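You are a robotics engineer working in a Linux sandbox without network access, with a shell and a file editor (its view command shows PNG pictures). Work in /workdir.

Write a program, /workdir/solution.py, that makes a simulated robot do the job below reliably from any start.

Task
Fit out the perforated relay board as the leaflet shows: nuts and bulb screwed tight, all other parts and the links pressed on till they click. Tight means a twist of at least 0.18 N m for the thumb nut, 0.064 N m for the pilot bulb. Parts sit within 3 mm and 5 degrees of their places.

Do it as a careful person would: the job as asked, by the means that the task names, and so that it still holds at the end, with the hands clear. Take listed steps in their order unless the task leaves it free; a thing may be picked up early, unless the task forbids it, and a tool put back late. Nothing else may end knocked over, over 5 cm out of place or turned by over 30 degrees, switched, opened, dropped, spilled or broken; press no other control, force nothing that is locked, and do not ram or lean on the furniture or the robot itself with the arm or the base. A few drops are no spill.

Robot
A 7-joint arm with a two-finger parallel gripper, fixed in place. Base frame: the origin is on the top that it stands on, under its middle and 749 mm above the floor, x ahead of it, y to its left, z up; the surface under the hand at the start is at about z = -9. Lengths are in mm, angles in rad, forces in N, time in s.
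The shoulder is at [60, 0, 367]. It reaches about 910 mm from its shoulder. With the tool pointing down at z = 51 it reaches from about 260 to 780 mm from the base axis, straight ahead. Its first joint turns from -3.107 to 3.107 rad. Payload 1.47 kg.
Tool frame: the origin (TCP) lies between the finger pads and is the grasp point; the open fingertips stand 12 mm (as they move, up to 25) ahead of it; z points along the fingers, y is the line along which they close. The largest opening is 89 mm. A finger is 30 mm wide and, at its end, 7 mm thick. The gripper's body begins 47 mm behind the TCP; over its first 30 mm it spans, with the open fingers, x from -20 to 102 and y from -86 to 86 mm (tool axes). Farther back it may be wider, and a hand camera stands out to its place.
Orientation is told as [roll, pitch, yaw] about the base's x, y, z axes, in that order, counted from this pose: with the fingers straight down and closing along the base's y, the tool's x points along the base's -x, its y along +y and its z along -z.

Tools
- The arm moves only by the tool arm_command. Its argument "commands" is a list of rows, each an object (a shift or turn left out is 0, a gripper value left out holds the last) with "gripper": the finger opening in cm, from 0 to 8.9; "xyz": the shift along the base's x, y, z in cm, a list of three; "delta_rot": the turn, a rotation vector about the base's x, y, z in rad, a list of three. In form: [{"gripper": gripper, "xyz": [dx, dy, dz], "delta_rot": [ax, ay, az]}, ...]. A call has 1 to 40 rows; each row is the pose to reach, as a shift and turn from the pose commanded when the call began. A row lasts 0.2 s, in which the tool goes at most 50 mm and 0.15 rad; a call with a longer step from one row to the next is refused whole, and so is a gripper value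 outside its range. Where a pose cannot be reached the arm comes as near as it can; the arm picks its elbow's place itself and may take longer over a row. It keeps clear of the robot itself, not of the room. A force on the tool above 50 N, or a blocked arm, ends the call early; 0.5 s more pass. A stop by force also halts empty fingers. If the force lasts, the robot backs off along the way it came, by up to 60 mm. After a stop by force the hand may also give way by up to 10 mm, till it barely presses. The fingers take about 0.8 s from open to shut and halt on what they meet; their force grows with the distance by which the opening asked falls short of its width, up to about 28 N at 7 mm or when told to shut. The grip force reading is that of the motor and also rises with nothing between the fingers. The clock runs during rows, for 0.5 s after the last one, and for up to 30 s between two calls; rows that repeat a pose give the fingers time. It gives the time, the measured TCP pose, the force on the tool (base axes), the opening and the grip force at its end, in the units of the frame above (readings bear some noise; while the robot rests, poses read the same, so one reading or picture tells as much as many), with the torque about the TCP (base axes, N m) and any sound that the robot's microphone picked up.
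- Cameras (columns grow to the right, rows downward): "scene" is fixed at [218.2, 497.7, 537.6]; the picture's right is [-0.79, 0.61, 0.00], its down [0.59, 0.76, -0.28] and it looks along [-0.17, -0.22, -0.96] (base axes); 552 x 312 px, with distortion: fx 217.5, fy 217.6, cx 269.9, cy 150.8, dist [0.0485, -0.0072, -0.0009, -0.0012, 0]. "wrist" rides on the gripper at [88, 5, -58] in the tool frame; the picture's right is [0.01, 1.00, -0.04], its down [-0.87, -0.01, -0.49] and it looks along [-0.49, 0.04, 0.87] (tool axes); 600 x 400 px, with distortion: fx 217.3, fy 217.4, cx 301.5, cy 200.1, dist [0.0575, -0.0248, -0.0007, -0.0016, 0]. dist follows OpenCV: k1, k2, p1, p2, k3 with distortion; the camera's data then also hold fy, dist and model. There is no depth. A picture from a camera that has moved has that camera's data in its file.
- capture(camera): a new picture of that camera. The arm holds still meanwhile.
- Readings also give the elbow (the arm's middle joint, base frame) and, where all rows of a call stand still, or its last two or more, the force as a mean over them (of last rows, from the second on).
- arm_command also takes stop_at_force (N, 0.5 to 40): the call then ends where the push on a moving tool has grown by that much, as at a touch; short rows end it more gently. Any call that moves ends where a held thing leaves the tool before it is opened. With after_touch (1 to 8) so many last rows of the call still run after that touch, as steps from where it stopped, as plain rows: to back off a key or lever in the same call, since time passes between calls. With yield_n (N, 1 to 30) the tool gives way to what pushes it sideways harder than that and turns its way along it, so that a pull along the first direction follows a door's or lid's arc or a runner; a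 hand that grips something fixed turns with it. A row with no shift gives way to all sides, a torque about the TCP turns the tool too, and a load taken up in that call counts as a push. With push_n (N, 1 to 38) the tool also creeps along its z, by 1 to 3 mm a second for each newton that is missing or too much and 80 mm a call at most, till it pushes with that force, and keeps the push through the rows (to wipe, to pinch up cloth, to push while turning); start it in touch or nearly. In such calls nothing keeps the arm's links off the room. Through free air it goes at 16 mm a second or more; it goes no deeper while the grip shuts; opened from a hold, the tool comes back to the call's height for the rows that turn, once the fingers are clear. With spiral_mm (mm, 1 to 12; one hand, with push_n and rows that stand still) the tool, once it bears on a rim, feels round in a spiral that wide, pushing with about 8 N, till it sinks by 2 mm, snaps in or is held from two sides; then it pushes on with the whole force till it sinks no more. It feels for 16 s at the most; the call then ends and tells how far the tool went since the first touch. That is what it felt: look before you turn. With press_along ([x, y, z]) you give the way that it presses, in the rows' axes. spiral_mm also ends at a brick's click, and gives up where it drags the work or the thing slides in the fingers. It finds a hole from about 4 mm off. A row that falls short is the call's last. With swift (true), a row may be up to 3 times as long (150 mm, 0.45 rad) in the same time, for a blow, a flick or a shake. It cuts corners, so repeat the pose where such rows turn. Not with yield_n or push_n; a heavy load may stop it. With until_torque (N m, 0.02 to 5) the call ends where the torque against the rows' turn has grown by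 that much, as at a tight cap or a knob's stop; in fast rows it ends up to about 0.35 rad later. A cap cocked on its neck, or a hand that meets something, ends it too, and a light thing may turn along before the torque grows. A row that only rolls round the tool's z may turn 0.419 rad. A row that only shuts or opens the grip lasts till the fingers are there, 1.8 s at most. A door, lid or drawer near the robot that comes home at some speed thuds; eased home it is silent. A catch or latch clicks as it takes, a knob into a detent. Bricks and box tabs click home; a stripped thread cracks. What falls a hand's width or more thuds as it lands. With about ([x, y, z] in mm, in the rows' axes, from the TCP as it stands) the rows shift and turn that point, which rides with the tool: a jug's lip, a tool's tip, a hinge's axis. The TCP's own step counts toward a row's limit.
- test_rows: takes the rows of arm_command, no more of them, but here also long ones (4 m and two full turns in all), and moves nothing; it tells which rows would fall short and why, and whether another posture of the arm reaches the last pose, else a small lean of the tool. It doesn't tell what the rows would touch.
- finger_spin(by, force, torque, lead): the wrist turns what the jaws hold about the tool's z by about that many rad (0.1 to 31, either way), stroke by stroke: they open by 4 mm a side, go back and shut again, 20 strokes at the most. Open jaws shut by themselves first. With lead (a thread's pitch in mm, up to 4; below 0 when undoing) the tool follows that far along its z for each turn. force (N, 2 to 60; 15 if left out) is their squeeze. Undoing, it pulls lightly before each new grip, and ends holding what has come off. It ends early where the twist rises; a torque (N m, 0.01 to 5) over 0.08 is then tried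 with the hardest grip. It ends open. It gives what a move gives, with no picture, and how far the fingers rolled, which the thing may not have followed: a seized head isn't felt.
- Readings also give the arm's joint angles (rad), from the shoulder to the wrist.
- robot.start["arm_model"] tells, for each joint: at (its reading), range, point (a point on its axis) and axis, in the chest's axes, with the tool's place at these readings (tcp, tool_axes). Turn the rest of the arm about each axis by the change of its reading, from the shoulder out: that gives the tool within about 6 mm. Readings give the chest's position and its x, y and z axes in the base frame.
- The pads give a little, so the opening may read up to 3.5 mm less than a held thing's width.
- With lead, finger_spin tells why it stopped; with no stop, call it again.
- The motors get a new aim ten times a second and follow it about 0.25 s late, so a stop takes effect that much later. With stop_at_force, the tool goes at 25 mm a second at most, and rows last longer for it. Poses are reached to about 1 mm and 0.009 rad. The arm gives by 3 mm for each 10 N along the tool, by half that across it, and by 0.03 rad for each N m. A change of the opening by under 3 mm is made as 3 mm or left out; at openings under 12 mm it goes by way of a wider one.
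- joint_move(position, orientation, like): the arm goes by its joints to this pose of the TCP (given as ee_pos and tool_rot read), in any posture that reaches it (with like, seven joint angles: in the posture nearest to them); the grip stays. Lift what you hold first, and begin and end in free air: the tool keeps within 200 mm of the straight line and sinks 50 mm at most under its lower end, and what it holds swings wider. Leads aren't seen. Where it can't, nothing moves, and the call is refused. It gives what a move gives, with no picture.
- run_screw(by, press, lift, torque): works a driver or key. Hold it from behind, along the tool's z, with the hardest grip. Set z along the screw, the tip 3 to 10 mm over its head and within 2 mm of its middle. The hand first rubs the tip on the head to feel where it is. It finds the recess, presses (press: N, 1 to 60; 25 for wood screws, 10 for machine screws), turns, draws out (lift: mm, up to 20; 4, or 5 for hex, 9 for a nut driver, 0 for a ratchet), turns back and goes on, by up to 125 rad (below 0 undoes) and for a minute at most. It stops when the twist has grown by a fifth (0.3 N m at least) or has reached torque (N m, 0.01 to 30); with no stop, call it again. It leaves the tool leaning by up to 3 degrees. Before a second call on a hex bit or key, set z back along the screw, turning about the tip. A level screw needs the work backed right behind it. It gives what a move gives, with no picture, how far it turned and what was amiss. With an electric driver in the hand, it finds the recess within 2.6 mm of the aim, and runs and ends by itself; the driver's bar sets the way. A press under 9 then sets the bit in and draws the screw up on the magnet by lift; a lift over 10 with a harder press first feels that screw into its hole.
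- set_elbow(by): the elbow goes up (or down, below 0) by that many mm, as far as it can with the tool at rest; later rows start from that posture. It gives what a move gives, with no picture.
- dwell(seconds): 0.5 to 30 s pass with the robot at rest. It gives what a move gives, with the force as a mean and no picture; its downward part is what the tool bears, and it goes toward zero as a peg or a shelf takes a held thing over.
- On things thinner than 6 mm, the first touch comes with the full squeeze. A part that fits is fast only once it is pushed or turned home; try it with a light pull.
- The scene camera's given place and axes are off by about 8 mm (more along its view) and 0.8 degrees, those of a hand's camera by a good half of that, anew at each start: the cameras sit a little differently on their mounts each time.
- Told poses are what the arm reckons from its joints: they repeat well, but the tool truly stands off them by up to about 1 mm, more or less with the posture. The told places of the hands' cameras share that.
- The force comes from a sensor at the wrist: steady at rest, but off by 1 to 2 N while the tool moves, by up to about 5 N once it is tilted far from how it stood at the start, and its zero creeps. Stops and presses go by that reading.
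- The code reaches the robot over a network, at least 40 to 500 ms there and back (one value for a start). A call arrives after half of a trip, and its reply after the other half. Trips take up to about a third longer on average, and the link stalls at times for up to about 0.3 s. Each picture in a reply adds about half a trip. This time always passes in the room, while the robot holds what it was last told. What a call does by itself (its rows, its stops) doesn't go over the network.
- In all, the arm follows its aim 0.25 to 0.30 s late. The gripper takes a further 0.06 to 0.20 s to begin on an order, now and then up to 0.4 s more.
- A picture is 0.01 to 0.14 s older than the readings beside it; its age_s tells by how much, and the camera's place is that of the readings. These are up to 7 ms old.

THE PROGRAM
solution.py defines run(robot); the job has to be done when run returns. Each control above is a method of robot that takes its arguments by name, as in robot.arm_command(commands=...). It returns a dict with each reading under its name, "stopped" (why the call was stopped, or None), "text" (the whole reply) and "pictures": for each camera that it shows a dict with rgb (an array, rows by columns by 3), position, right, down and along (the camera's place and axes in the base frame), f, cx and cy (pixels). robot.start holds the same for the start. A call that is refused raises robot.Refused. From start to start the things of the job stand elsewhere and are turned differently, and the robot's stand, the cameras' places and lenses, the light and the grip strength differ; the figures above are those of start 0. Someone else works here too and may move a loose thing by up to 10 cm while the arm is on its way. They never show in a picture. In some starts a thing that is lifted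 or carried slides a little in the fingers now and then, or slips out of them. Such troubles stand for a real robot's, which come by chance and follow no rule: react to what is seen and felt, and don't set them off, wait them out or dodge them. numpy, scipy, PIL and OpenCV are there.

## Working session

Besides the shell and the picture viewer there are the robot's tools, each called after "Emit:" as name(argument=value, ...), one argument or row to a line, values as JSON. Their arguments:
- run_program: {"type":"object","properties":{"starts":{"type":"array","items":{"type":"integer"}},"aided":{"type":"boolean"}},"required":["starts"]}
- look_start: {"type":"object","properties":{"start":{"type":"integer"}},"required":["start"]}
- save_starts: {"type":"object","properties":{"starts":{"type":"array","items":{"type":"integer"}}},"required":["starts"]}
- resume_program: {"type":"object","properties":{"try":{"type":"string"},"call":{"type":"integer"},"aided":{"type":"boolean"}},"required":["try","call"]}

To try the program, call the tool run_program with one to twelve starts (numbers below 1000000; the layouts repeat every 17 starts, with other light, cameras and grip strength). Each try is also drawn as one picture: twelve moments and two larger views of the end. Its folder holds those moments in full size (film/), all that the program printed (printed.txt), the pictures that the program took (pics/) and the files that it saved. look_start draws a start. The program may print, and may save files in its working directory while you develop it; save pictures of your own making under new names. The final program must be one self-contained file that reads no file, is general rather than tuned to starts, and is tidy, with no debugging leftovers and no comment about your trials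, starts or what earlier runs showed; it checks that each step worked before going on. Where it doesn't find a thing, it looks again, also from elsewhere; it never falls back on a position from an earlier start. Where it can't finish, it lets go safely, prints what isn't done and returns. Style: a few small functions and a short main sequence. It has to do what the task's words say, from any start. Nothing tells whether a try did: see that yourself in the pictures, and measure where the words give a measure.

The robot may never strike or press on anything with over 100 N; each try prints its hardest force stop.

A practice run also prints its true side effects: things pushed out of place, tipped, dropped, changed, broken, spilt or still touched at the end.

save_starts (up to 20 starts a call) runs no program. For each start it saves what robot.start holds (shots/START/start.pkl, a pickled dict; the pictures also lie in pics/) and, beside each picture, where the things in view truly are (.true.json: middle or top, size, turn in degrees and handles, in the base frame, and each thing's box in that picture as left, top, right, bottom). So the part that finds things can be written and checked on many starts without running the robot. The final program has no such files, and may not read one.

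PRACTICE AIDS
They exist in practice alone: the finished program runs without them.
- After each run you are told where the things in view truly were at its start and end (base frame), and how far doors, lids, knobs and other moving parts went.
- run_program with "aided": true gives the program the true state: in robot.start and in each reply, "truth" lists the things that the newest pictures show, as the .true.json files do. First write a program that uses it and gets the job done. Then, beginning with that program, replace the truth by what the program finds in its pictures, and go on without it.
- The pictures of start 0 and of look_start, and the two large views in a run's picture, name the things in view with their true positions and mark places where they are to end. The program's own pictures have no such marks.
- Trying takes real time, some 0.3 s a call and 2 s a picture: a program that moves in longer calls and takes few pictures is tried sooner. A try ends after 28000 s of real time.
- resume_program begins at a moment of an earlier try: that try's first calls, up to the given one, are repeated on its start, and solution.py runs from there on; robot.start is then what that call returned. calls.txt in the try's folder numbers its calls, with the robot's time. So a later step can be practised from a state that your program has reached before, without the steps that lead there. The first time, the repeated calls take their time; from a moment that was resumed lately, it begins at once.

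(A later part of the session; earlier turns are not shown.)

```bash
cd /workdir && wc -l src/*.py && cat src/10_base.py src/15_parts.py
```

```text
  108 src/10_base.py
  231 src/15_parts.py
   92 src/20_view.py
   62 src/30_fit.py
   90 src/35_light.py
   62 src/37_find.py
  310 src/50_arm.py
  124 src/55_board.py
  223 src/60_bench.py
   92 src/70_plan.py
  244 src/80_work.py
 1638 total
"""Fits out the relay practice board as its leaflet shows, using the hand camera, touch and sound.

Lengths are in mm, angles in rad, forces in N; poses are 4x4 matrices in the robot's base frame.
"""
import re
from dataclasses import dataclass
from functools import cached_property, lru_cache
from itertools import chain, islice, permutations, product

import cv2
import numpy as np
from scipy import ndimage
from scipy.optimize import least_squares
from scipy.spatial import ConvexHull
from scipy.spatial.transform import Rotation

PI = np.pi


class Trouble(Exception):
    """A step did not work."""


def attempt(step, *arguments):
    """The step's result, or None if it does not work."""
    try:
        return step(*arguments)
    except Trouble as trouble:
        print("  Trouble:", trouble)
        return None


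def some(step, cases):
    """The step's results for those sets of arguments with which it works."""
    results = [result for arguments in cases if (result := attempt(step, *arguments))]
    if not results:
        raise Trouble("nothing else works either")
    return results


# ---------------------------------------------------------------- geometry

def shift(x=0.0, y=0.0, z=0.0):
    pose = np.eye(4)
    pose[:3, 3] = x, y, z
    return pose


def turn(x=0.0, y=0.0, z=0.0):
    pose = np.eye(4)
    pose[:3, :3] = cv2.Rodrigues(np.array([x, y, z], float))[0]
    return pose


def nudge(step):
    """The pose made of a shift and a rotation vector."""
    return shift(*step[:3]) @ turn(*step[3:6])


def inv(pose):
    return np.linalg.inv(pose)


def apply(pose, points):
    return np.asarray(points, float) @ pose[:3, :3].T + pose[:3, 3]


def rotvec(pose):
    return Rotation.from_matrix(pose[:3, :3]).as_rotvec()


def steps(pose):
    """The shift and the rotation vector of a pose."""
    return np.r_[pose[:3, 3], rotvec(pose)]


def norm(vectors):
    return np.sqrt(np.einsum("...i,...i", vectors, vectors))


def unit(vectors):
    return vectors / np.maximum(norm(vectors), 1e-9)[..., None]


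def wrap(angle):
    return (angle + PI) % (2 * PI) - PI


def heading(pose):
    """The direction of a pose's x axis, seen from above."""
    return np.arctan2(pose[1, 0], pose[0, 0])


def tilt(pose):
    return np.arccos(np.clip(pose[2, 2], -1, 1))


def grid(*axes):
    return np.stack(np.meshgrid(*axes, indexing="ij"), -1).astype(float)


def best_of(pairs):
    """The pair with the highest score."""
    return max(pairs, key=lambda pair: pair[0])


DOWN = turn(x=PI)
TOOL_ZERO = turn(y=PI)


# ---------------------------------------------------------------- the parts, at their nominal size

COLOURS = {  # red, green and blue where the board's grey reads 100
    "grey": (96, 95, 91), "steel": (104, 104, 102), "slate": (74, 72, 70), "black": (36, 35, 33),
    "cream": (131, 127, 119), "white": (140, 138, 132), "sky": (52, 76, 106), "blue": (40, 52, 92),
    "green": (45, 78, 43), "lime": (109, 133, 69), "yellow": (130, 103, 30), "orange": (135, 72, 27),
    "red": (114, 39, 33), "brown": (85, 50, 39), "brass": (80, 62, 32), "bronze": (38, 21, 7), "copper": (82, 57, 40),
    "maroon": (42, 9, 9), "wood": (82, 63, 44)}
SIDES, ROUND = (-1, 1), 24
BOARD = (165, 120, 16)  # half its length, half its width, its height
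PITCH, HOLES = 6.4, np.array([47, 33])


class Solid:
    """A convex body of one colour."""

    def __init__(self, colour, corners):
        self.colour, self.corners = colour, np.reshape(corners, (-1, 3)).astype(float)
        self.planes = np.unique(ConvexHull(self.corners).equations.round(4), axis=0)

    def hit(self, origins, rays):
        """How far each ray goes to the solid (inf if it misses), and the normal there."""
        normals, shape = np.float32(self.planes[:, :3]), np.broadcast(origins, rays).shape
        slopes = normals @ np.float32(rays).reshape(-1, 3).T + 1e-9
        lengths = np.float32(-normals @ origins.reshape(-1, 3).T - self.planes[:, 3:]) / slopes
        leave = np.where(slopes > 0, lengths, np.inf).min(0)
        lengths *= slopes < 0
        entry = lengths.max(0)
        return np.where(entry < leave, entry, np.inf).reshape(shape[:-1]), normals[lengths.argmax(0)].reshape(shape)


def corners_of(solids):
    return np.vstack([solid.corners for solid in solids])


def moved(solids, pose):
    return [Solid(solid.colour, apply(pose, solid.corners)) for solid in solids]


def height_of(things, points):
    """How far these pairs of solids and pose reach up over each of the points."""
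    drops = [solid.hit(apply(inv(pose), points + [0, 0, 500]), -pose[2, :3])[0] for solids, pose in things for solid in solids]
    return 500 - np.min([np.full(points.shape[:-1], 500), *drops], 0)


def box(colour, *spans, bevel=0):
    """A box from its three spans; a single number is half of a centred span."""
    corners = np.array(list(product(*(span if np.ndim(span) else (-span, span) for span in spans))))
    return Solid(colour, corners - bevel * np.sign(corners - corners.mean(0)) * (1 - np.eye(3))[:, None])


def spun(colour, outline, x=0, y=0):
    """A body of revolution from pairs of radius and height."""
    angles = np.arange(0.5, ROUND) * 2 * PI / ROUND
    return Solid(colour, [(x + r * np.cos(a), y + r * np.sin(a), z) for r, z in outline for a in angles])


def peg(colour, radius, low, high, x=0, y=0):
    return spun(colour, [(radius, low), (radius, high)], x, y)


def relay(colour):
    return [box(colour, 22.6, (-11.5, 31), (58, 80)), box(colour, 22.6, (1, 31), (9.5, 58)), box("black", 22.6, 30.5, (7, 9.5)),
            box(colour, 22.6, (-30.8, -11), (9.5, 41.5)), box("black", 22.5, (-11, 1), (9.5, 58)),
            *(box("black", 22.6, (side * 18, side * 30.5), (0, 7)) for side in SIDES), box("steel", 22.7, (2.5, 29), (25.5, 66)),
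            box("grey", 22.6, (1.5, 22.5), (77, 80.8)), box("grey", 22.6, (22.4, 31), (77, 82.7)),
            peg("blue", 5, 80, 85, -13.2, 11.7), peg("red", 2.8, 80, 82.5, .5, 11), peg("green", 3.3, 80, 84, 13, 8),
            box("black", (6, 19.7), (14.6, 22.4), (80, 81.1)),
            *(peg(ring, radius, z, z + rise, x, y) for ring, radius, rise in (("orange", 3.6, .8), ("black", 1.4, .9))
              for xs, y, z in (((-15.7, -5.2, 5.2, 15.7), -5.3, 80), ((-16, 0, 16), -24.4, 41.5)) for x in xs),
            *(box("copper", (x - 1, x + 1), (31, 46), (64.3, 66.3)) for x in (-12, 1.3, 14.5))]


def block(colour, label):
    body = [(x, side * y, z) for x in (-7.5, 7.5) for side in SIDES for y, z in ((24, 7), (24, 30), (17.2, 44))]
    return [Solid(colour, body), box(colour, 7.5, (18.5, 24), (0, 7)), box(colour, 7.5, (-24, -18.5), (0, 7)),
            box(label, 7, 4.1, (43, 44.2)), *(peg("steel", 3.8, 43, 44.5, 0, y) for y in (-10.5, 10.5))]


def cover(colour, shade):
    walls = [apply(turn(z=k * PI / 6), [(r, 0, z) for r in (5.3, 8.3) for z in (0, 8)]) for k in range(13)]
    return [spun(colour, [(8.1, 8), (8.1, 10), (7.1, 11)]), peg(shade, 5.3, 3, 8),
            *(Solid(colour, pair) for pair in zip(walls, walls[1:]))]


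def link(colour, half):
    bend = [shift(z=34.8 - half) @ turn(y=-a) for a in np.linspace(0, PI, 7)]
    ring = [(half + 2.1 * np.cos(a), 2.1 * np.sin(a), 0) for a in np.arange(8) * PI / 4]
    rings = [apply(pose, ring) for pose in [shift(z=10), *bend, shift(z=10) @ turn(y=PI)]]
    return [*(Solid(colour, pair) for pair in zip(rings, rings[1:])), *(peg("copper", 1.3, 0, 10, x) for x in (-half, half))]


RAIL = [box("steel", 150, 13.5, (0, 1)),
        *(box("steel", 150, (side * 12.5, side * y), (z, 7.5)) for side in SIDES for y, z in ((13.5, 0), (17.5, 6.5))),
        *(peg("black", 2.7, 1, 13.5, x) for x in (-84, -14)), *(peg("orange", 2.7, 1, 13.5, x) for x in (40, 70, 100))]
NUT = [peg("black", 12.6, 8, 17.7), peg("brass", 6.7, 0, 8)]
FUSE_BASE = [box("cream", 12.7, 27.8, (0, 10.6), bevel=.8), box("brass", 7.3, 7.2, (10, 12)),
             *(box("cream", 12.5, (side * 7.2, side * 20.7), (9, 20.8)) for side in SIDES),
             *(box("cream", (side * 7.3, side * 12.5), 8, (9, 20.8)) for side in SIDES),
             *(peg("steel", 2.8, 10, 12, 0, y) for y in (-23.7, 23.7))]
BREAKER = [box("black", 16.5, 33, (0, 26.2), bevel=2), box("red", 6.7, (-13.4, -2.7), (26, 34.6)),
           box("white", 13.1, (3.5, 11.6), (26, 26.6)), *(peg("steel", 3, 26, 27, x, y) for x in (-8, 8) for y in (-25, 25))]
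SWITCH = [box("cream", 17.4, 26, (0, 16.7), bevel=2.5), box("lime", 6.9, (-8.7, 19.1), (16, 21.4)),
          peg("steel", 2.4, 16, 18, 0, -17.7)]
LAMPHOLDER = [box("cream", 23, 23, (0, 11.3), bevel=3.3), spun("cream", [(20, 11), (12, 18)]), peg("cream", 12.5, 17, 31.3),
              peg("bronze", 7.4, 31, 31.4), *(peg("steel", 2.6, 10, 11.8, x, y) for x in (-17, 17) for y in (-17, 17))]
BULB = [spun("orange", [(6.2, 19.8), (11.3, 29), (13.8, 37), (14.1, 44), (13.2, 51), (9.9, 56.5), (4, 60)]),
        peg("steel", 6.2, 0, 20)]
CARRIER = [box("brown", 9.8, 17.9, (9, 24.7), bevel=.8), box("white", 4.2, 8.3, (24, 24.9)), peg("brass", 5, 0, 9)]
X, Y = 0, PI / 2
LEAN, PUSH = 9, 38  # the forces that ease a part onto its seat, and that press it home


@dataclass(eq=False)
class Part:
    """One part of the kit. Its frame stands under it, and is turned like its host's once it is in place."""
    name: str
    solids: list
    folds: int = 1  # how many turns about its z look alike
    grips: list = ()  # each: the way to close along, the width, the point to hold and how far the fingertips go past it
    host: "Part" = None
    seat: tuple = (0, 0, 0)  # its place in the host's frame
    entry: tuple = (0, 0)  # heights over the seat: where it meets the host's rim, and below which it has gone in
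    rack: tuple = (0, 0, 0, 0)  # what it is laid out on: half the length and width, the height, and that of its foot
    thread: tuple = None  # the torque to reach and the lead
    clicks: bool = True
    forces: tuple = (LEAN, PUSH)  # to use while it is held
    spots: list = ()  # where the fingertips may press on it, told like grips; if none, on the middle of its top
    needs: "Part" = None  # what has to be fitted before it, if that is not its host
    pose: np.ndarray = None
    rack_pose: np.ndarray = None
    strayed: bool = False  # whether it may lie otherwise than it was laid out
    tries: tuple = ()  # the poses at which it has been found since it was last in hand
    mounted: bool = False
    done: bool = False

    def resize(self, size):
        spots = self.spots or [(X, 0, (0, 0, self.corners[:, 2].max()), 0)]
        self.spots, self.grips = ([(axis, *(np.multiply(length, size) for length in lengths)) for axis, *lengths in grips]
                                  for grips in (spots, self.grips))
        self.solids = moved(self.solids, size * np.eye(4))
        self.seat, self.entry, self.rack = (np.multiply(lengths, size) for lengths in (self.seat, self.entry, self.rack))
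        return self

    @property
    def goal(self):
        return self.host.pose @ shift(*self.seat)

    @property
    def seated(self):
        """Whether it stands in or on its seat."""
        offsets = [inv(self.goal) @ pose for pose in self.alike(self.pose)]
        return any(norm(steps(offset) / [3, 3, self.entry[0], .3, .3, .3]) < 1 for offset in offsets)

    @property
    def corners(self):
        return corners_of(self.solids)

    @cached_property
    def middle(self):
        volumes = [ConvexHull(solid.corners).volume for solid in self.solids]
        return np.average([solid.corners.mean(0) for solid in self.solids], 0, volumes)

    @cached_property
    def rests(self):
        """The poses in which it can lie on a level top, with its middle over that top's origin; the most upright first."""
        planes, rests = ConvexHull(self.corners).equations, []
        heights = -planes @ [*self.middle, 1]
        for height, up in sorted(zip(heights, -planes[:, :3]), key=lambda face: face[0]):
            steady = height < 3.6 * heights.min() + 3 and max(planes @ [*self.middle - height * up, 1]) < 0.01
            if steady and all(pose[2, :3] @ up < 0.9 for rest in rests for pose in self.alike(rest)):
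                tumble = turn(y=-np.arctan2(norm(up[:2]), up[2])) @ turn(z=-np.arctan2(up[1], up[0]))
                rests.append(shift(z=height) @ tumble @ shift(*-self.middle))
        return sorted(rests, key=tilt)

    def alike(self, pose):
        """The poses that cannot be told from this one."""
        return [pose @ turn(z=2 * PI * k / self.folds) for k in range(self.folds)]


def kit(size):
    """The board, and after it the parts in the leaflet's order."""
    board = Part("board", [box("grey", *BOARD[:2], (-BOARD[2], 0)), *(peg("steel", 3, 0, 14, x, 52) for x in (-135, 135)),
                           *(peg("brass", 2.5, 0, 8, x, y) for x in (-118, -46, 30, 110) for y in (-78, -46))])
    across = [(Y, 35, (x, 0, 5), 3.3) for x in (0, 30, -30, 60, -60)]
    flanges = [(Y, 5, (x, y, 5), 2.5) for x in (12, -45) for y in (-15, 15)]
    rail = Part("rail", RAIL, 1, across + flanges, board, (0, 52, 0), (14, 5), rack=(110, 13, 4, 11.5), clicks=False)
    nuts = [Part(f"{side} nut", NUT, ROUND, [(X, 25.2, (0, 0, 14), 4.5)], board, (x, 52, 1), (12, 8.5),
                 thread=(0.27, 0.7), clicks=False, needs=rail) for side, x in (("left", -135), ("right", 135))]
    relays = [Part(f"{name} relay", relay(colour), 1, [(X, 45.2, (0, 0, 60), 15), (Y, 61.8, (0, 0, 30), 10)], rail,
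                   (x, 0, 1), (12.5, 10), spots=[(Y, 0, (0, -6, 81), 0), (Y, 0, (6, 27, 82.7), 0)])
              for name, colour, x in (("grey", "grey", -84), ("blue", "sky", -14))]
    blocks = [Part(f"{name} block", block(colour, label), 2, [(Y, 48, (0, 0, 25), 8), (X, 15, (0, 0, 36), 16)], rail,
                   (x, 0, 1), (7.5, 4.8))
              for name, colour, label, x in (("grey", "slate", "white", 40), ("blue", "blue", "white", 70),
                                             ("green", "green", "yellow", 100))]
    covers = [Part(f"{colour} cover", cover(colour, shade), ROUND, [(X, 16.2, (0, 0, 7), 3.5)], host, (-13.2, 11.6, 80.5),
                   (4.5, 2), forces=(LEAN, 0)) for colour, shade, host in zip(("red", "white"), ("maroon", "black"), relays)]
    links = [Part(f"{colour} link", link(colour, half), 2, [(X, 2 * half + 4.2, (0, 0, 25), 8), (Y, 4.2, (0, 0, 28), 6)],
                  host, seat, (10.5, 5.5), rack=(27, 12, 21, 9))
             for colour, half, host, seat in zip(("blue", "yellow", "red", "green"), (5.2, 5.2, 8, 8), relays * 2,
                                                 [(0, -5.3, 72)] * 2 + [(-8, -24.4, 33.5), (8, -24.4, 33.5)])]
    neck = [(k * PI / 10, 25, (0, 0, 25), 7) for k in (0, 2, 3, 1, 4)]  # it has ten sides
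    front = [Part(name, solids, folds, grips, board, (x, -62, 0), (8, 5.5), spots=[(*way, (0, 0, z), 0) for *way, z in spots])
             for name, solids, folds, grips, x, *spots in (
                 ("fuse base", FUSE_BASE, 2, [(X, 25.4, (0, 0, 15), 10), (Y, 55.6, (0, 0, 6), 4)], -118,
                  (X, 0, 20.8), (Y, 12, 20.8), (Y, 46, 12)),
                 ("breaker", BREAKER, 1, [(X, 33, (0, 0, 19), 12), (Y, 66, (0, 0, 19), 12)], -46, (X, 20, 26.6), (Y, 36, 27)),
                 ("switch", SWITCH, 1, [(X, 34.8, (0, 0, 10), 7), (Y, 52, (0, 0, 10), 7)], 30, (X, 20, 16.7), (Y, 42, 16.7)),
                 ("lampholder", LAMPHOLDER, 4, [*neck, (X, 46, (0, 0, 6), 3)], 110, (PI / 4, 43, 11.5), (X, 35, 13.5)))]
    bulb = Part("bulb", BULB, ROUND, [(X, 28.2, (0, 0, 40), 10)], front[3], (0, 0, 13.5), (18, 9),
                rack=(24, 30, 19, 4), thread=(0.1, 3.0), clicks=False)
    carrier = Part("fuse carrier", CARRIER, 2, [(X, 19.6, (0, 0, 19), 6), (Y, 35.8, (0, 0, 19), 6)], front[0],
                   (0, 0, 12.3), (9.7, 7.5), rack=(24, 30, 19, 11), forces=(22, PUSH))
    return [part.resize(size) for part in (board, rail, *nuts, *relays, *blocks, *covers, *links, *front, bulb, carrier)]


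def fingertip(gap):
    """How far the fingertips stand ahead of the TCP."""
    return np.sqrt(55 ** 2 - (gap / 2 - 9) ** 2) - 29.9


def hand(gap):
    """The spans of the boxes that make up the hand's half on the tool's +y side."""
    side, tip = gap / 2, fingertip(gap)
    finger = [[(-15, 15), (side, side + thick), (-60, tip - back)] for thick, back in ((8, 0), (17, 36), (34, 49), (50, 65))]
    return np.array([*finger, [(-20, 20), (-1, side + 50), (-90, -47)], [(0, 108), (-1, 34), (-110, -47)],
                     *([(-x, x), (-1, 80 - x), (-280, -78)] for x in (24, 40, 56))])
```

```bash
cd /workdir && cat src/20_view.py src/30_fit.py src/35_light.py src/37_find.py
```

```text
# ---------------------------------------------------------------- pictures

@lru_cache(8)
def pixel_rays(size, focal, centre, dist):
    """For each pixel, its point at a depth of 1 in the camera's frame."""
    pixels = grid(*map(range, size)).swapaxes(0, 1)
    flat = cv2.undistortPoints(((pixels - centre) / focal).reshape(-1, 1, 2), np.eye(3), dist)
    return np.insert(flat.reshape(pixels.shape), 2, 1, 2).astype(np.float32)


class View:
    """A picture of the hand camera with its lens and pose."""

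    def __init__(self, picture, tool=None, gap=None, mount=np.eye(4)):
        self.told = shift(*picture["position"])
        axes = np.array([picture["right"], picture["down"], picture["along"]]).T
        self.told[:3, :3] = Rotation.from_matrix(axes).as_matrix()
        self.pose, self.tool, self.gap = self.told @ mount, tool, gap
        self.focal = np.array([picture["f"], picture.get("fy", picture["f"])])
        self.centre = np.array([picture["cx"], picture["cy"]])
        self.dist = np.array(picture.get("dist", np.zeros(5)), float)
        self.rgb = np.asarray(picture["rgb"], np.uint8)
        self.size = self.rgb.shape[1::-1]
        self.rays = pixel_rays(self.size, *map(tuple, (self.focal, self.centre, self.dist)))
        self.hues = self.least_misfit = None

    @cached_property
    def fingers(self):
        """The depth of the fingers, drawn a little large, at each pixel."""
        half = [box("black", *spans + [(-1, 5.5 if k else 1.5), (-0.7, 2), (0, 1.5)]) for k, spans in enumerate(hand(self.gap)[:5])]
        return depth_of(self, [(half, self.tool @ np.diag([1, side, 1, 1])) for side in SIDES])

    def project(self, points):
        """The pixels of points; those outside the lens's field land far off the picture."""
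        local = (points - self.pose[:3, 3]) @ self.pose[:3, :3]
        x, y = np.moveaxis(local[..., :2] / np.maximum(local[..., 2:], 1.0), -1, 0)
        k1, k2, p1, p2, k3 = self.dist
        r = np.minimum(x * x + y * y, 1.1 * np.sum((self.centre / self.focal) ** 2))
        gain = 1 + r * (k1 + r * (k2 + r * k3)) + np.clip(2 * (p1 * y + p2 * x), -0.1, 0.1)
        return np.stack([x * gain + p2 * r, y * gain + p1 * r], -1) * self.focal + self.centre

    def sample(self, image, points, fine=1, beyond=np.nan):
        """What an image of this view holds at a grid of points, made that many times finer."""
        pixels = cv2.resize(np.float32(np.clip(self.project(points), -9999, 9999)), None, fx=fine, fy=fine)
        return cv2.remap(image, pixels, None, cv2.INTER_LINEAR, borderValue=(beyond,) * 4)


def smooth(image, sigma):
    return cv2.GaussianBlur(np.asarray(image, np.float32), (0, 0), sigma).reshape(image.shape)


def spread(image, known, sigma):
    """The image made up from its known pixels alone, near ones first."""
    both = np.dstack([image * known[..., None], known])
    both = smooth(both, sigma) + 0.01 * smooth(both, 3 * sigma) + 1e-5 * both.mean((0, 1)) + 1e-20
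    return both[..., :-1] / both[..., -1:]


def frame_of(view, solids, pose, margin):
    """The corners of the picture's part that holds the solids."""
    pixels = view.project(apply(pose, corners_of(solids)))
    return np.clip([pixels.min(0) - margin, pixels.max(0) + margin + 1], 0, view.size).astype(int)


def window(frame):
    return np.s_[frame[0][1]:frame[1][1], frame[0][0]:frame[1][0]]


def draw(view, solids, pose, frame, fine=1):
    """The depth, colour number and normal of the solids in a frame of the view, at fine samples a pixel."""
    camera = inv(pose) @ view.pose
    rays = cv2.resize(view.rays[window(frame)], None, fx=fine, fy=fine) @ camera[:3, :3].T
    depth, colours, normals = np.full(rays.shape[:2], np.inf), np.full(rays.shape[:2], -1), np.zeros(rays.shape, np.float32)
    for solid in solids:
        patch = window((np.clip(frame_of(view, [solid], pose, 3), *frame) - frame[0]) * fine)
        length, normal = solid.hit(camera[:3, 3], rays[patch])
        nearer = length < depth[patch]
        depth[patch][nearer], normals[patch][nearer] = length[nearer], normal[nearer]
        colours[patch][nearer] = list(COLOURS).index(solid.colour)
    return depth, colours, normals


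def depth_of(view, things):
    """The depth at each pixel of the nearest of these pairs of solids and pose."""
    depth = np.full(view.size[::-1], np.inf, np.float32)
    for solids, pose in things:
        frame = frame_of(view, solids, pose, 3)
        if np.ptp(frame, axis=0).all():
            depth[window(frame)] = np.minimum(depth[window(frame)], draw(view, solids, pose, frame)[0])
    return depth


# ---------------------------------------------------------------- matching shapes to pictures

def paint(view, front, solids, pose, blur):
    """The solids painted into a frame of the view, in the shades that fit the picture best.

    Front is the depth of all other things. Gives None where too little shows.
    """
    frame = frame_of(view, solids, pose, 6 + 3 * blur)
    patch, size = window(frame), frame[1] - frame[0]
    if size.min() < 8:
        return None
    fine = int(np.clip(250 / np.sqrt(size.prod()), 1, 4))
    depth, colours, normals = draw(view, solids, pose, frame, fine)
    layers = [np.isfinite(depth), np.float32(np.nan_to_num(depth, posinf=0))]
    lights = np.float32(np.dstack([np.ones(depth.shape), normals / 2, grid(*(np.linspace(-.5, .5, n) for n in depth.shape))]))
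    layers += [lights * (colours == colour)[..., None] for colour in np.unique(colours[colours >= 0])]
    layers = np.dstack(layers).reshape(size[1], fine, size[0], fine, -1).mean(1).mean(2)
    inside = layers[..., 0] > 0
    depth = spread(layers[..., 1:2] / (layers[..., :1] + 1e-9), inside, 3)
    clear = front[patch] > depth[..., 0] - 1
    away = ndimage.distance_transform_edt(~inside)
    used = (away < 2 + 2 * blur) & (smooth(clear, blur) > 0.9)
    if (inside & used).sum() < 8:
        return None
    photo = np.sqrt(128 * (np.float32(view.rgb[patch]) + 6))
    ground = spread(photo, (away > 1.5 + blur) & clear, 2 + blur)
    layers = smooth(layers, np.hypot(blur, 0.7))
    model, real = ground * (1 - layers[..., :1]), smooth(photo, blur)
    basis = layers[used][:, 2:].astype(float)
    shades = np.linalg.solve(basis.T @ basis + 0.01 * np.eye(basis.shape[1]), basis.T)
    model += layers[..., 2:] @ (shades @ (real - model)[used])
    edges = [np.stack(np.gradient(image, axis=(1, 0)), -1)[used] for image in (model, real)]
    points = apply(inv(pose) @ view.pose, (view.rays[patch] * depth)[used])
    return points, (real - model)[used], edges, ground[used], basis, shades


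def compare(view, front, solids, pose, blur):
    """Normal equations for the nudge that makes the solids match the picture; the edges explained, and all edges."""
    painting = paint(view, front, solids, pose, blur)
    if painting is None:
        return np.zeros((7, 7)), np.zeros(2)
    points, errors, (drawn, seen), ground, basis, shades = painting
    pixels = [view.project(apply(pose @ nudge(step), points)) for step in 1e-3 * np.eye(7, 6)]
    terms = np.dstack([drawn @ (1e3 * (np.dstack(pixels[:6]) - pixels[6][..., None])), errors])
    terms -= np.tensordot(basis, np.tensordot(shades, terms, 1), 1)
    shadow = unit(ground)[..., None]
    terms -= 0.6 * shadow * (shadow * terms).sum(1, keepdims=True)
    error = norm(terms[..., 6])
    terms = (terms / np.hypot(error, 2 * np.median(error) + 1)[:, None, None]).reshape(-1, 7)
    explained = 1 - np.sum((seen - drawn) ** 2) / np.sum(seen ** 2 + 1e-9)
    return terms.T @ terms / (2 + 6 * blur ** 2), np.array([explained, 1]) * len(points) ** 0.5


def match(sights, solids, pose, doubt, blurs=(3, 2, 2, 1.5, 1, 1, .7, .7, 1)):
    """How well the solids explain the sights, and their refined pose; doubt limits its six ways to move."""
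    total, stiffness = np.zeros(6), 1 / np.square(doubt)
    for blur in blurs:
        sums, edges = map(sum, zip(*(compare(*sight, solids, pose @ nudge(total), blur) for sight in sights)))
        total -= np.linalg.solve(sums[:6, :6] + np.diag(stiffness), sums[:6, 6] + stiffness * total)
    return edges[0] / (edges[1] + 1e-9), pose @ nudge(total)


# ---------------------------------------------------------------- telling colours apart

TONE = np.float32([(1 / 3, 1 / 3, 1 / 3), (.707, 0, -.707), (-.408, .816, -.408)])


def hues_of(rgb):
    """Log brightness and two colour contrasts."""
    light = np.float32(rgb).mean(-1, keepdims=True) + 6
    return np.concatenate([np.log(light), np.float32(rgb) @ TONE[1:].T / light], -1)


def commonest(logs):
    """The densest cluster among the logs of colours."""
    logs = logs[::1 + len(logs) // 600]
    alike = norm((logs - logs[:, None]) @ TONE.T / [0.4, 0.04, 0.03]) < 1
    return np.median(logs[alike[alike.sum(1).argmax()]], 0)


def ground_in(view, board, size):
    """Which pixels look at the board's top, which at the table around it, and their places on a board of nominal size."""
    camera = inv(board) @ view.pose
    rays = view.rays @ camera[:3, :3].T
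    x, y, _ = np.moveaxis(camera[:3, 3] - rays * camera[2, 3] / np.minimum(rays[..., 2:], -0.01), -1, 0)
    edge = np.where(np.isinf(view.fingers), np.maximum(abs(x) - BOARD[0] * size, abs(y) - BOARD[1] * size), 1)
    return edge < 0, (edge > 15) & (abs(x) < 600) & (y > -260) & (y < np.where(abs(x) < 250, 190, 260)), np.dstack([x, y]) / size


def holes_hidden(view, places):
    """For each pixel: from -1 where the board's holes show to 1 where they should but do not."""
    grey, perforated = np.log(view.rgb.mean(2, keepdims=True) + 6), (abs(places) < PITCH * (HOLES / 2 - 1)).all(2)
    waves = np.clip(grey - smooth(grey, 2), -0.1, 0.1) * np.exp(2j * PI * places / PITCH)
    strength = np.hypot(*(smooth(wave, view.focal[0] / 40) for wave in (waves.real, waves.imag))).min(2)
    usual = np.percentile(np.r_[strength[perforated], 0.01], 80)
    return perforated * np.clip(1.5 - 4 * strength / usual, -1, 1)


def table_tint(views, board, size):
    """The log of the table's colour against the board's; its brightness is only half trusted, since both may glare."""
    differences = []
    for view in views:
        logs = np.log(smooth(view.rgb, 2) + 6)
        on_board, on_table, _ = ground_in(view, board, size)
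        near = ndimage.distance_transform_edt(~on_board) < view.focal[0] / 2
        differences.append(commonest(logs[on_table & near]) - commonest(logs[on_board]))
    tint = np.median(differences, 0)
    return tint - 0.55 * (tint.mean() + 0.1)


def misfit(seen, hue, looseness=1):
    """Minus the log of how likely a surface of that hue is to look as seen."""
    way, strength = unit(hue[..., 1:] + np.float32([0.001, 0])), looseness * norm(hue[..., 1:])
    light, u, v = np.moveaxis(seen - hue, -1, 0)
    along, across = np.hypot(0.06, 0.3 * strength), np.hypot(0.035, 0.14 * strength)
    squares = (light / 0.3) ** 2 + ((u * way[..., 0] + v * way[..., 1]) / along) ** 2
    return (squares + ((v * way[..., 0] - u * way[..., 1]) / across) ** 2 + np.log(along * across / 0.002)) / 2


def read_hues(view, board, size, tint):
    """Gives the view its hues, with the light taken out by what the table and the board show of it."""
    on_board, on_table, places = ground_in(view, board, size)
    ground = np.float32(np.where(on_board[..., None], 0, tint) + np.log(106))
    light = (np.log(smooth(view.rgb, 2) + 6) - ground)[2::4, 2::4]
    known = (on_board | on_table)[2::4, 2::4]
    known &= norm((light - commonest(light[known])) @ TONE.T / [0.8, 0.08, 0.05]) < 1
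    light = cv2.resize(spread(light, known, view.focal[0] / 30), view.size)
    view.hues = hues_of((smooth(view.rgb, 0.6) + 6) / np.exp(light) - 6)
    misfits = [misfit(view.hues, hues_of(rgb)) - 0.7 * (name == "wood") for name, rgb in COLOURS.items() if name != "maroon"]
    misfits.append(misfit(view.hues, hues_of(np.exp(ground - 0.1) - 6), 0.4) - 1 + np.float32(holes_hidden(view, places)))
    view.least_misfit = np.minimum(np.min(misfits, 0), 5)


def likeness(view, colour, patch=...):
    """For each pixel, how well this colour explains it against the best of all colours and the ground."""
    return np.exp(view.least_misfit[patch] - misfit(view.hues[patch], hues_of(COLOURS[colour]))).clip(0, 1)


def colouring(sights, solids, pose):
    """From 0 to 1: how well the sights show each of the solids' colours where it should be."""
    sums = np.zeros((len(COLOURS), 2))
    for view, front in sights:
        frame = frame_of(view, solids, pose, 3)
        if np.ptp(frame, axis=0).all():
            depth, colours, _ = draw(view, solids, pose, frame)
            for k, colour in enumerate(COLOURS):
                values = likeness(view, colour, window(frame))[(colours == k) & (depth < front[window(frame)])]
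                sums[k] += values.sum(), len(values)
    totals, areas = sums.T + 1e-9
    return np.exp(np.average(np.log(totals / areas + 0.03), weights=areas ** 0.5))


# ---------------------------------------------------------------- finding parts by their colours

CELL = 2.0


def marks_of(solids, rest):
    """What a shape shows from above: for each colour its weight and points, and last the points just beside it."""
    half, sky = int(norm(apply(rest, corners_of(solids))[:, :2]).max()) + 8, 1e5
    view = View({"position": (0, 0, sky), "right": (1, 0, 0), "down": (0, -1, 0), "along": (0, 0, -1),
                 "f": sky, "cx": half, "cy": half, "rgb": np.zeros((2 * half, 2 * half))})
    depth, colours, _ = draw(view, solids, rest, np.array([(0, 0), view.size]))
    away, nearest = ndimage.distance_transform_edt(colours < 0, return_indices=True)
    points = apply(view.pose, view.rays * depth[tuple(nearest)][..., None])
    areas = np.bincount(colours[colours >= 0])
    patches = [(colour, colours == colour) for colour in np.argsort(-areas) if areas[colour] > 30]
    marks = []
    for colour, patch in patches + [(patches[0][0], abs(away - 4.5) < 1)]:
        inset = ndimage.distance_transform_edt(patch)
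        spots = np.random.default_rng(0).permutation(points[inset >= min(2, inset.max() / 2)])[:40]
        marks.append((list(COLOURS)[colour], areas[colour] ** 0.25, spots))
    return marks


def evidence(sights, colour, layers):
    """How much of a colour the sights show at each of these grids of points, trusting steep rays most."""
    sums = 0
    for view, front in sights:
        weight = np.maximum(-unit(view.rays) @ np.float32(view.pose[2, :3]), 0) ** 4 * (smooth(np.isinf(front), 1) > 0.95)
        image = np.dstack([likeness(view, colour) * weight, weight])
        sums += np.array([view.sample(image, points, 4, 0) for points in layers])
    return sums[..., 0] / np.maximum(sums[..., 1], 0.3 * min(len(sights), 4))


def search(sights, solids, rest, yaws, ground, reach, bases=()):
    """The scores and poses, best first, of the places for a shape that rests on the ground or on one of the bases."""
    colours, weights, spots = zip(*marks_of(solids, rest))
    radius = norm(spots[-1][:, :2]).max()
    counts = np.ceil((np.array(reach) + radius) / (4 * CELL)) + 2
    nodes = grid(*(np.arange(-count, count + 1) * 4 * CELL for count in counts), [0])[:, :, 0]
    nodes[..., 2] = height_of(bases, apply(ground, nodes))
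    cells = cv2.resize(nodes, None, fx=4, fy=4).reshape(-1, 3)
    heights, levels = zip(*(np.unique((points[:, 2] / 3).round() * 3, return_inverse=True) for points in spots))
    stacks = [evidence(sights, colour, [apply(ground @ shift(z=z), nodes) for z in zs]) for colour, zs in zip(colours, heights)]
    stacks[-1] = 1 - stacks[-1]
    middle = spots[0][:, :2].mean(0)
    promise = smooth(stacks[0][np.bincount(levels[0]).argmax()], min(norm(spots[0][:, :2] - middle).max() + 6, 30) / CELL / 2)
    promise = ndimage.maximum_filter(promise, 1 + 2 * int(norm(middle) / CELL)).ravel() + 1e-6
    promise *= (abs(cells[:, :2]) <= reach).all(1)
    places = np.flatnonzero(promise > min(0.3 * promise.max(), 0.06))
    best, turns = np.zeros((2, len(places)))
    for yaw in np.arange(0, yaws, min(2.5 / radius, 0.15)):
        scores = 1
        for weight, points, level, stack in zip(weights, spots, levels, stacks):
            offsets = np.c_[level, (apply(turn(z=yaw), points)[:, :2] / CELL).round()] @ stack.strides // stack.itemsize
            scores *= (stack.take(offsets.astype(int)[:, None] + places).mean(0) + 0.03) ** (weight / sum(weights))
        best, turns = np.maximum(scores, best), np.where(scores > best, yaw, turns)
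    while best.any():
        peak = best.argmax()
        yield best[peak], ground @ shift(*cells[places[peak]]) @ turn(z=turns[peak]) @ rest
        best[norm(cells[places] - cells[places[peak]]) < max(radius, 20)] = 0
```

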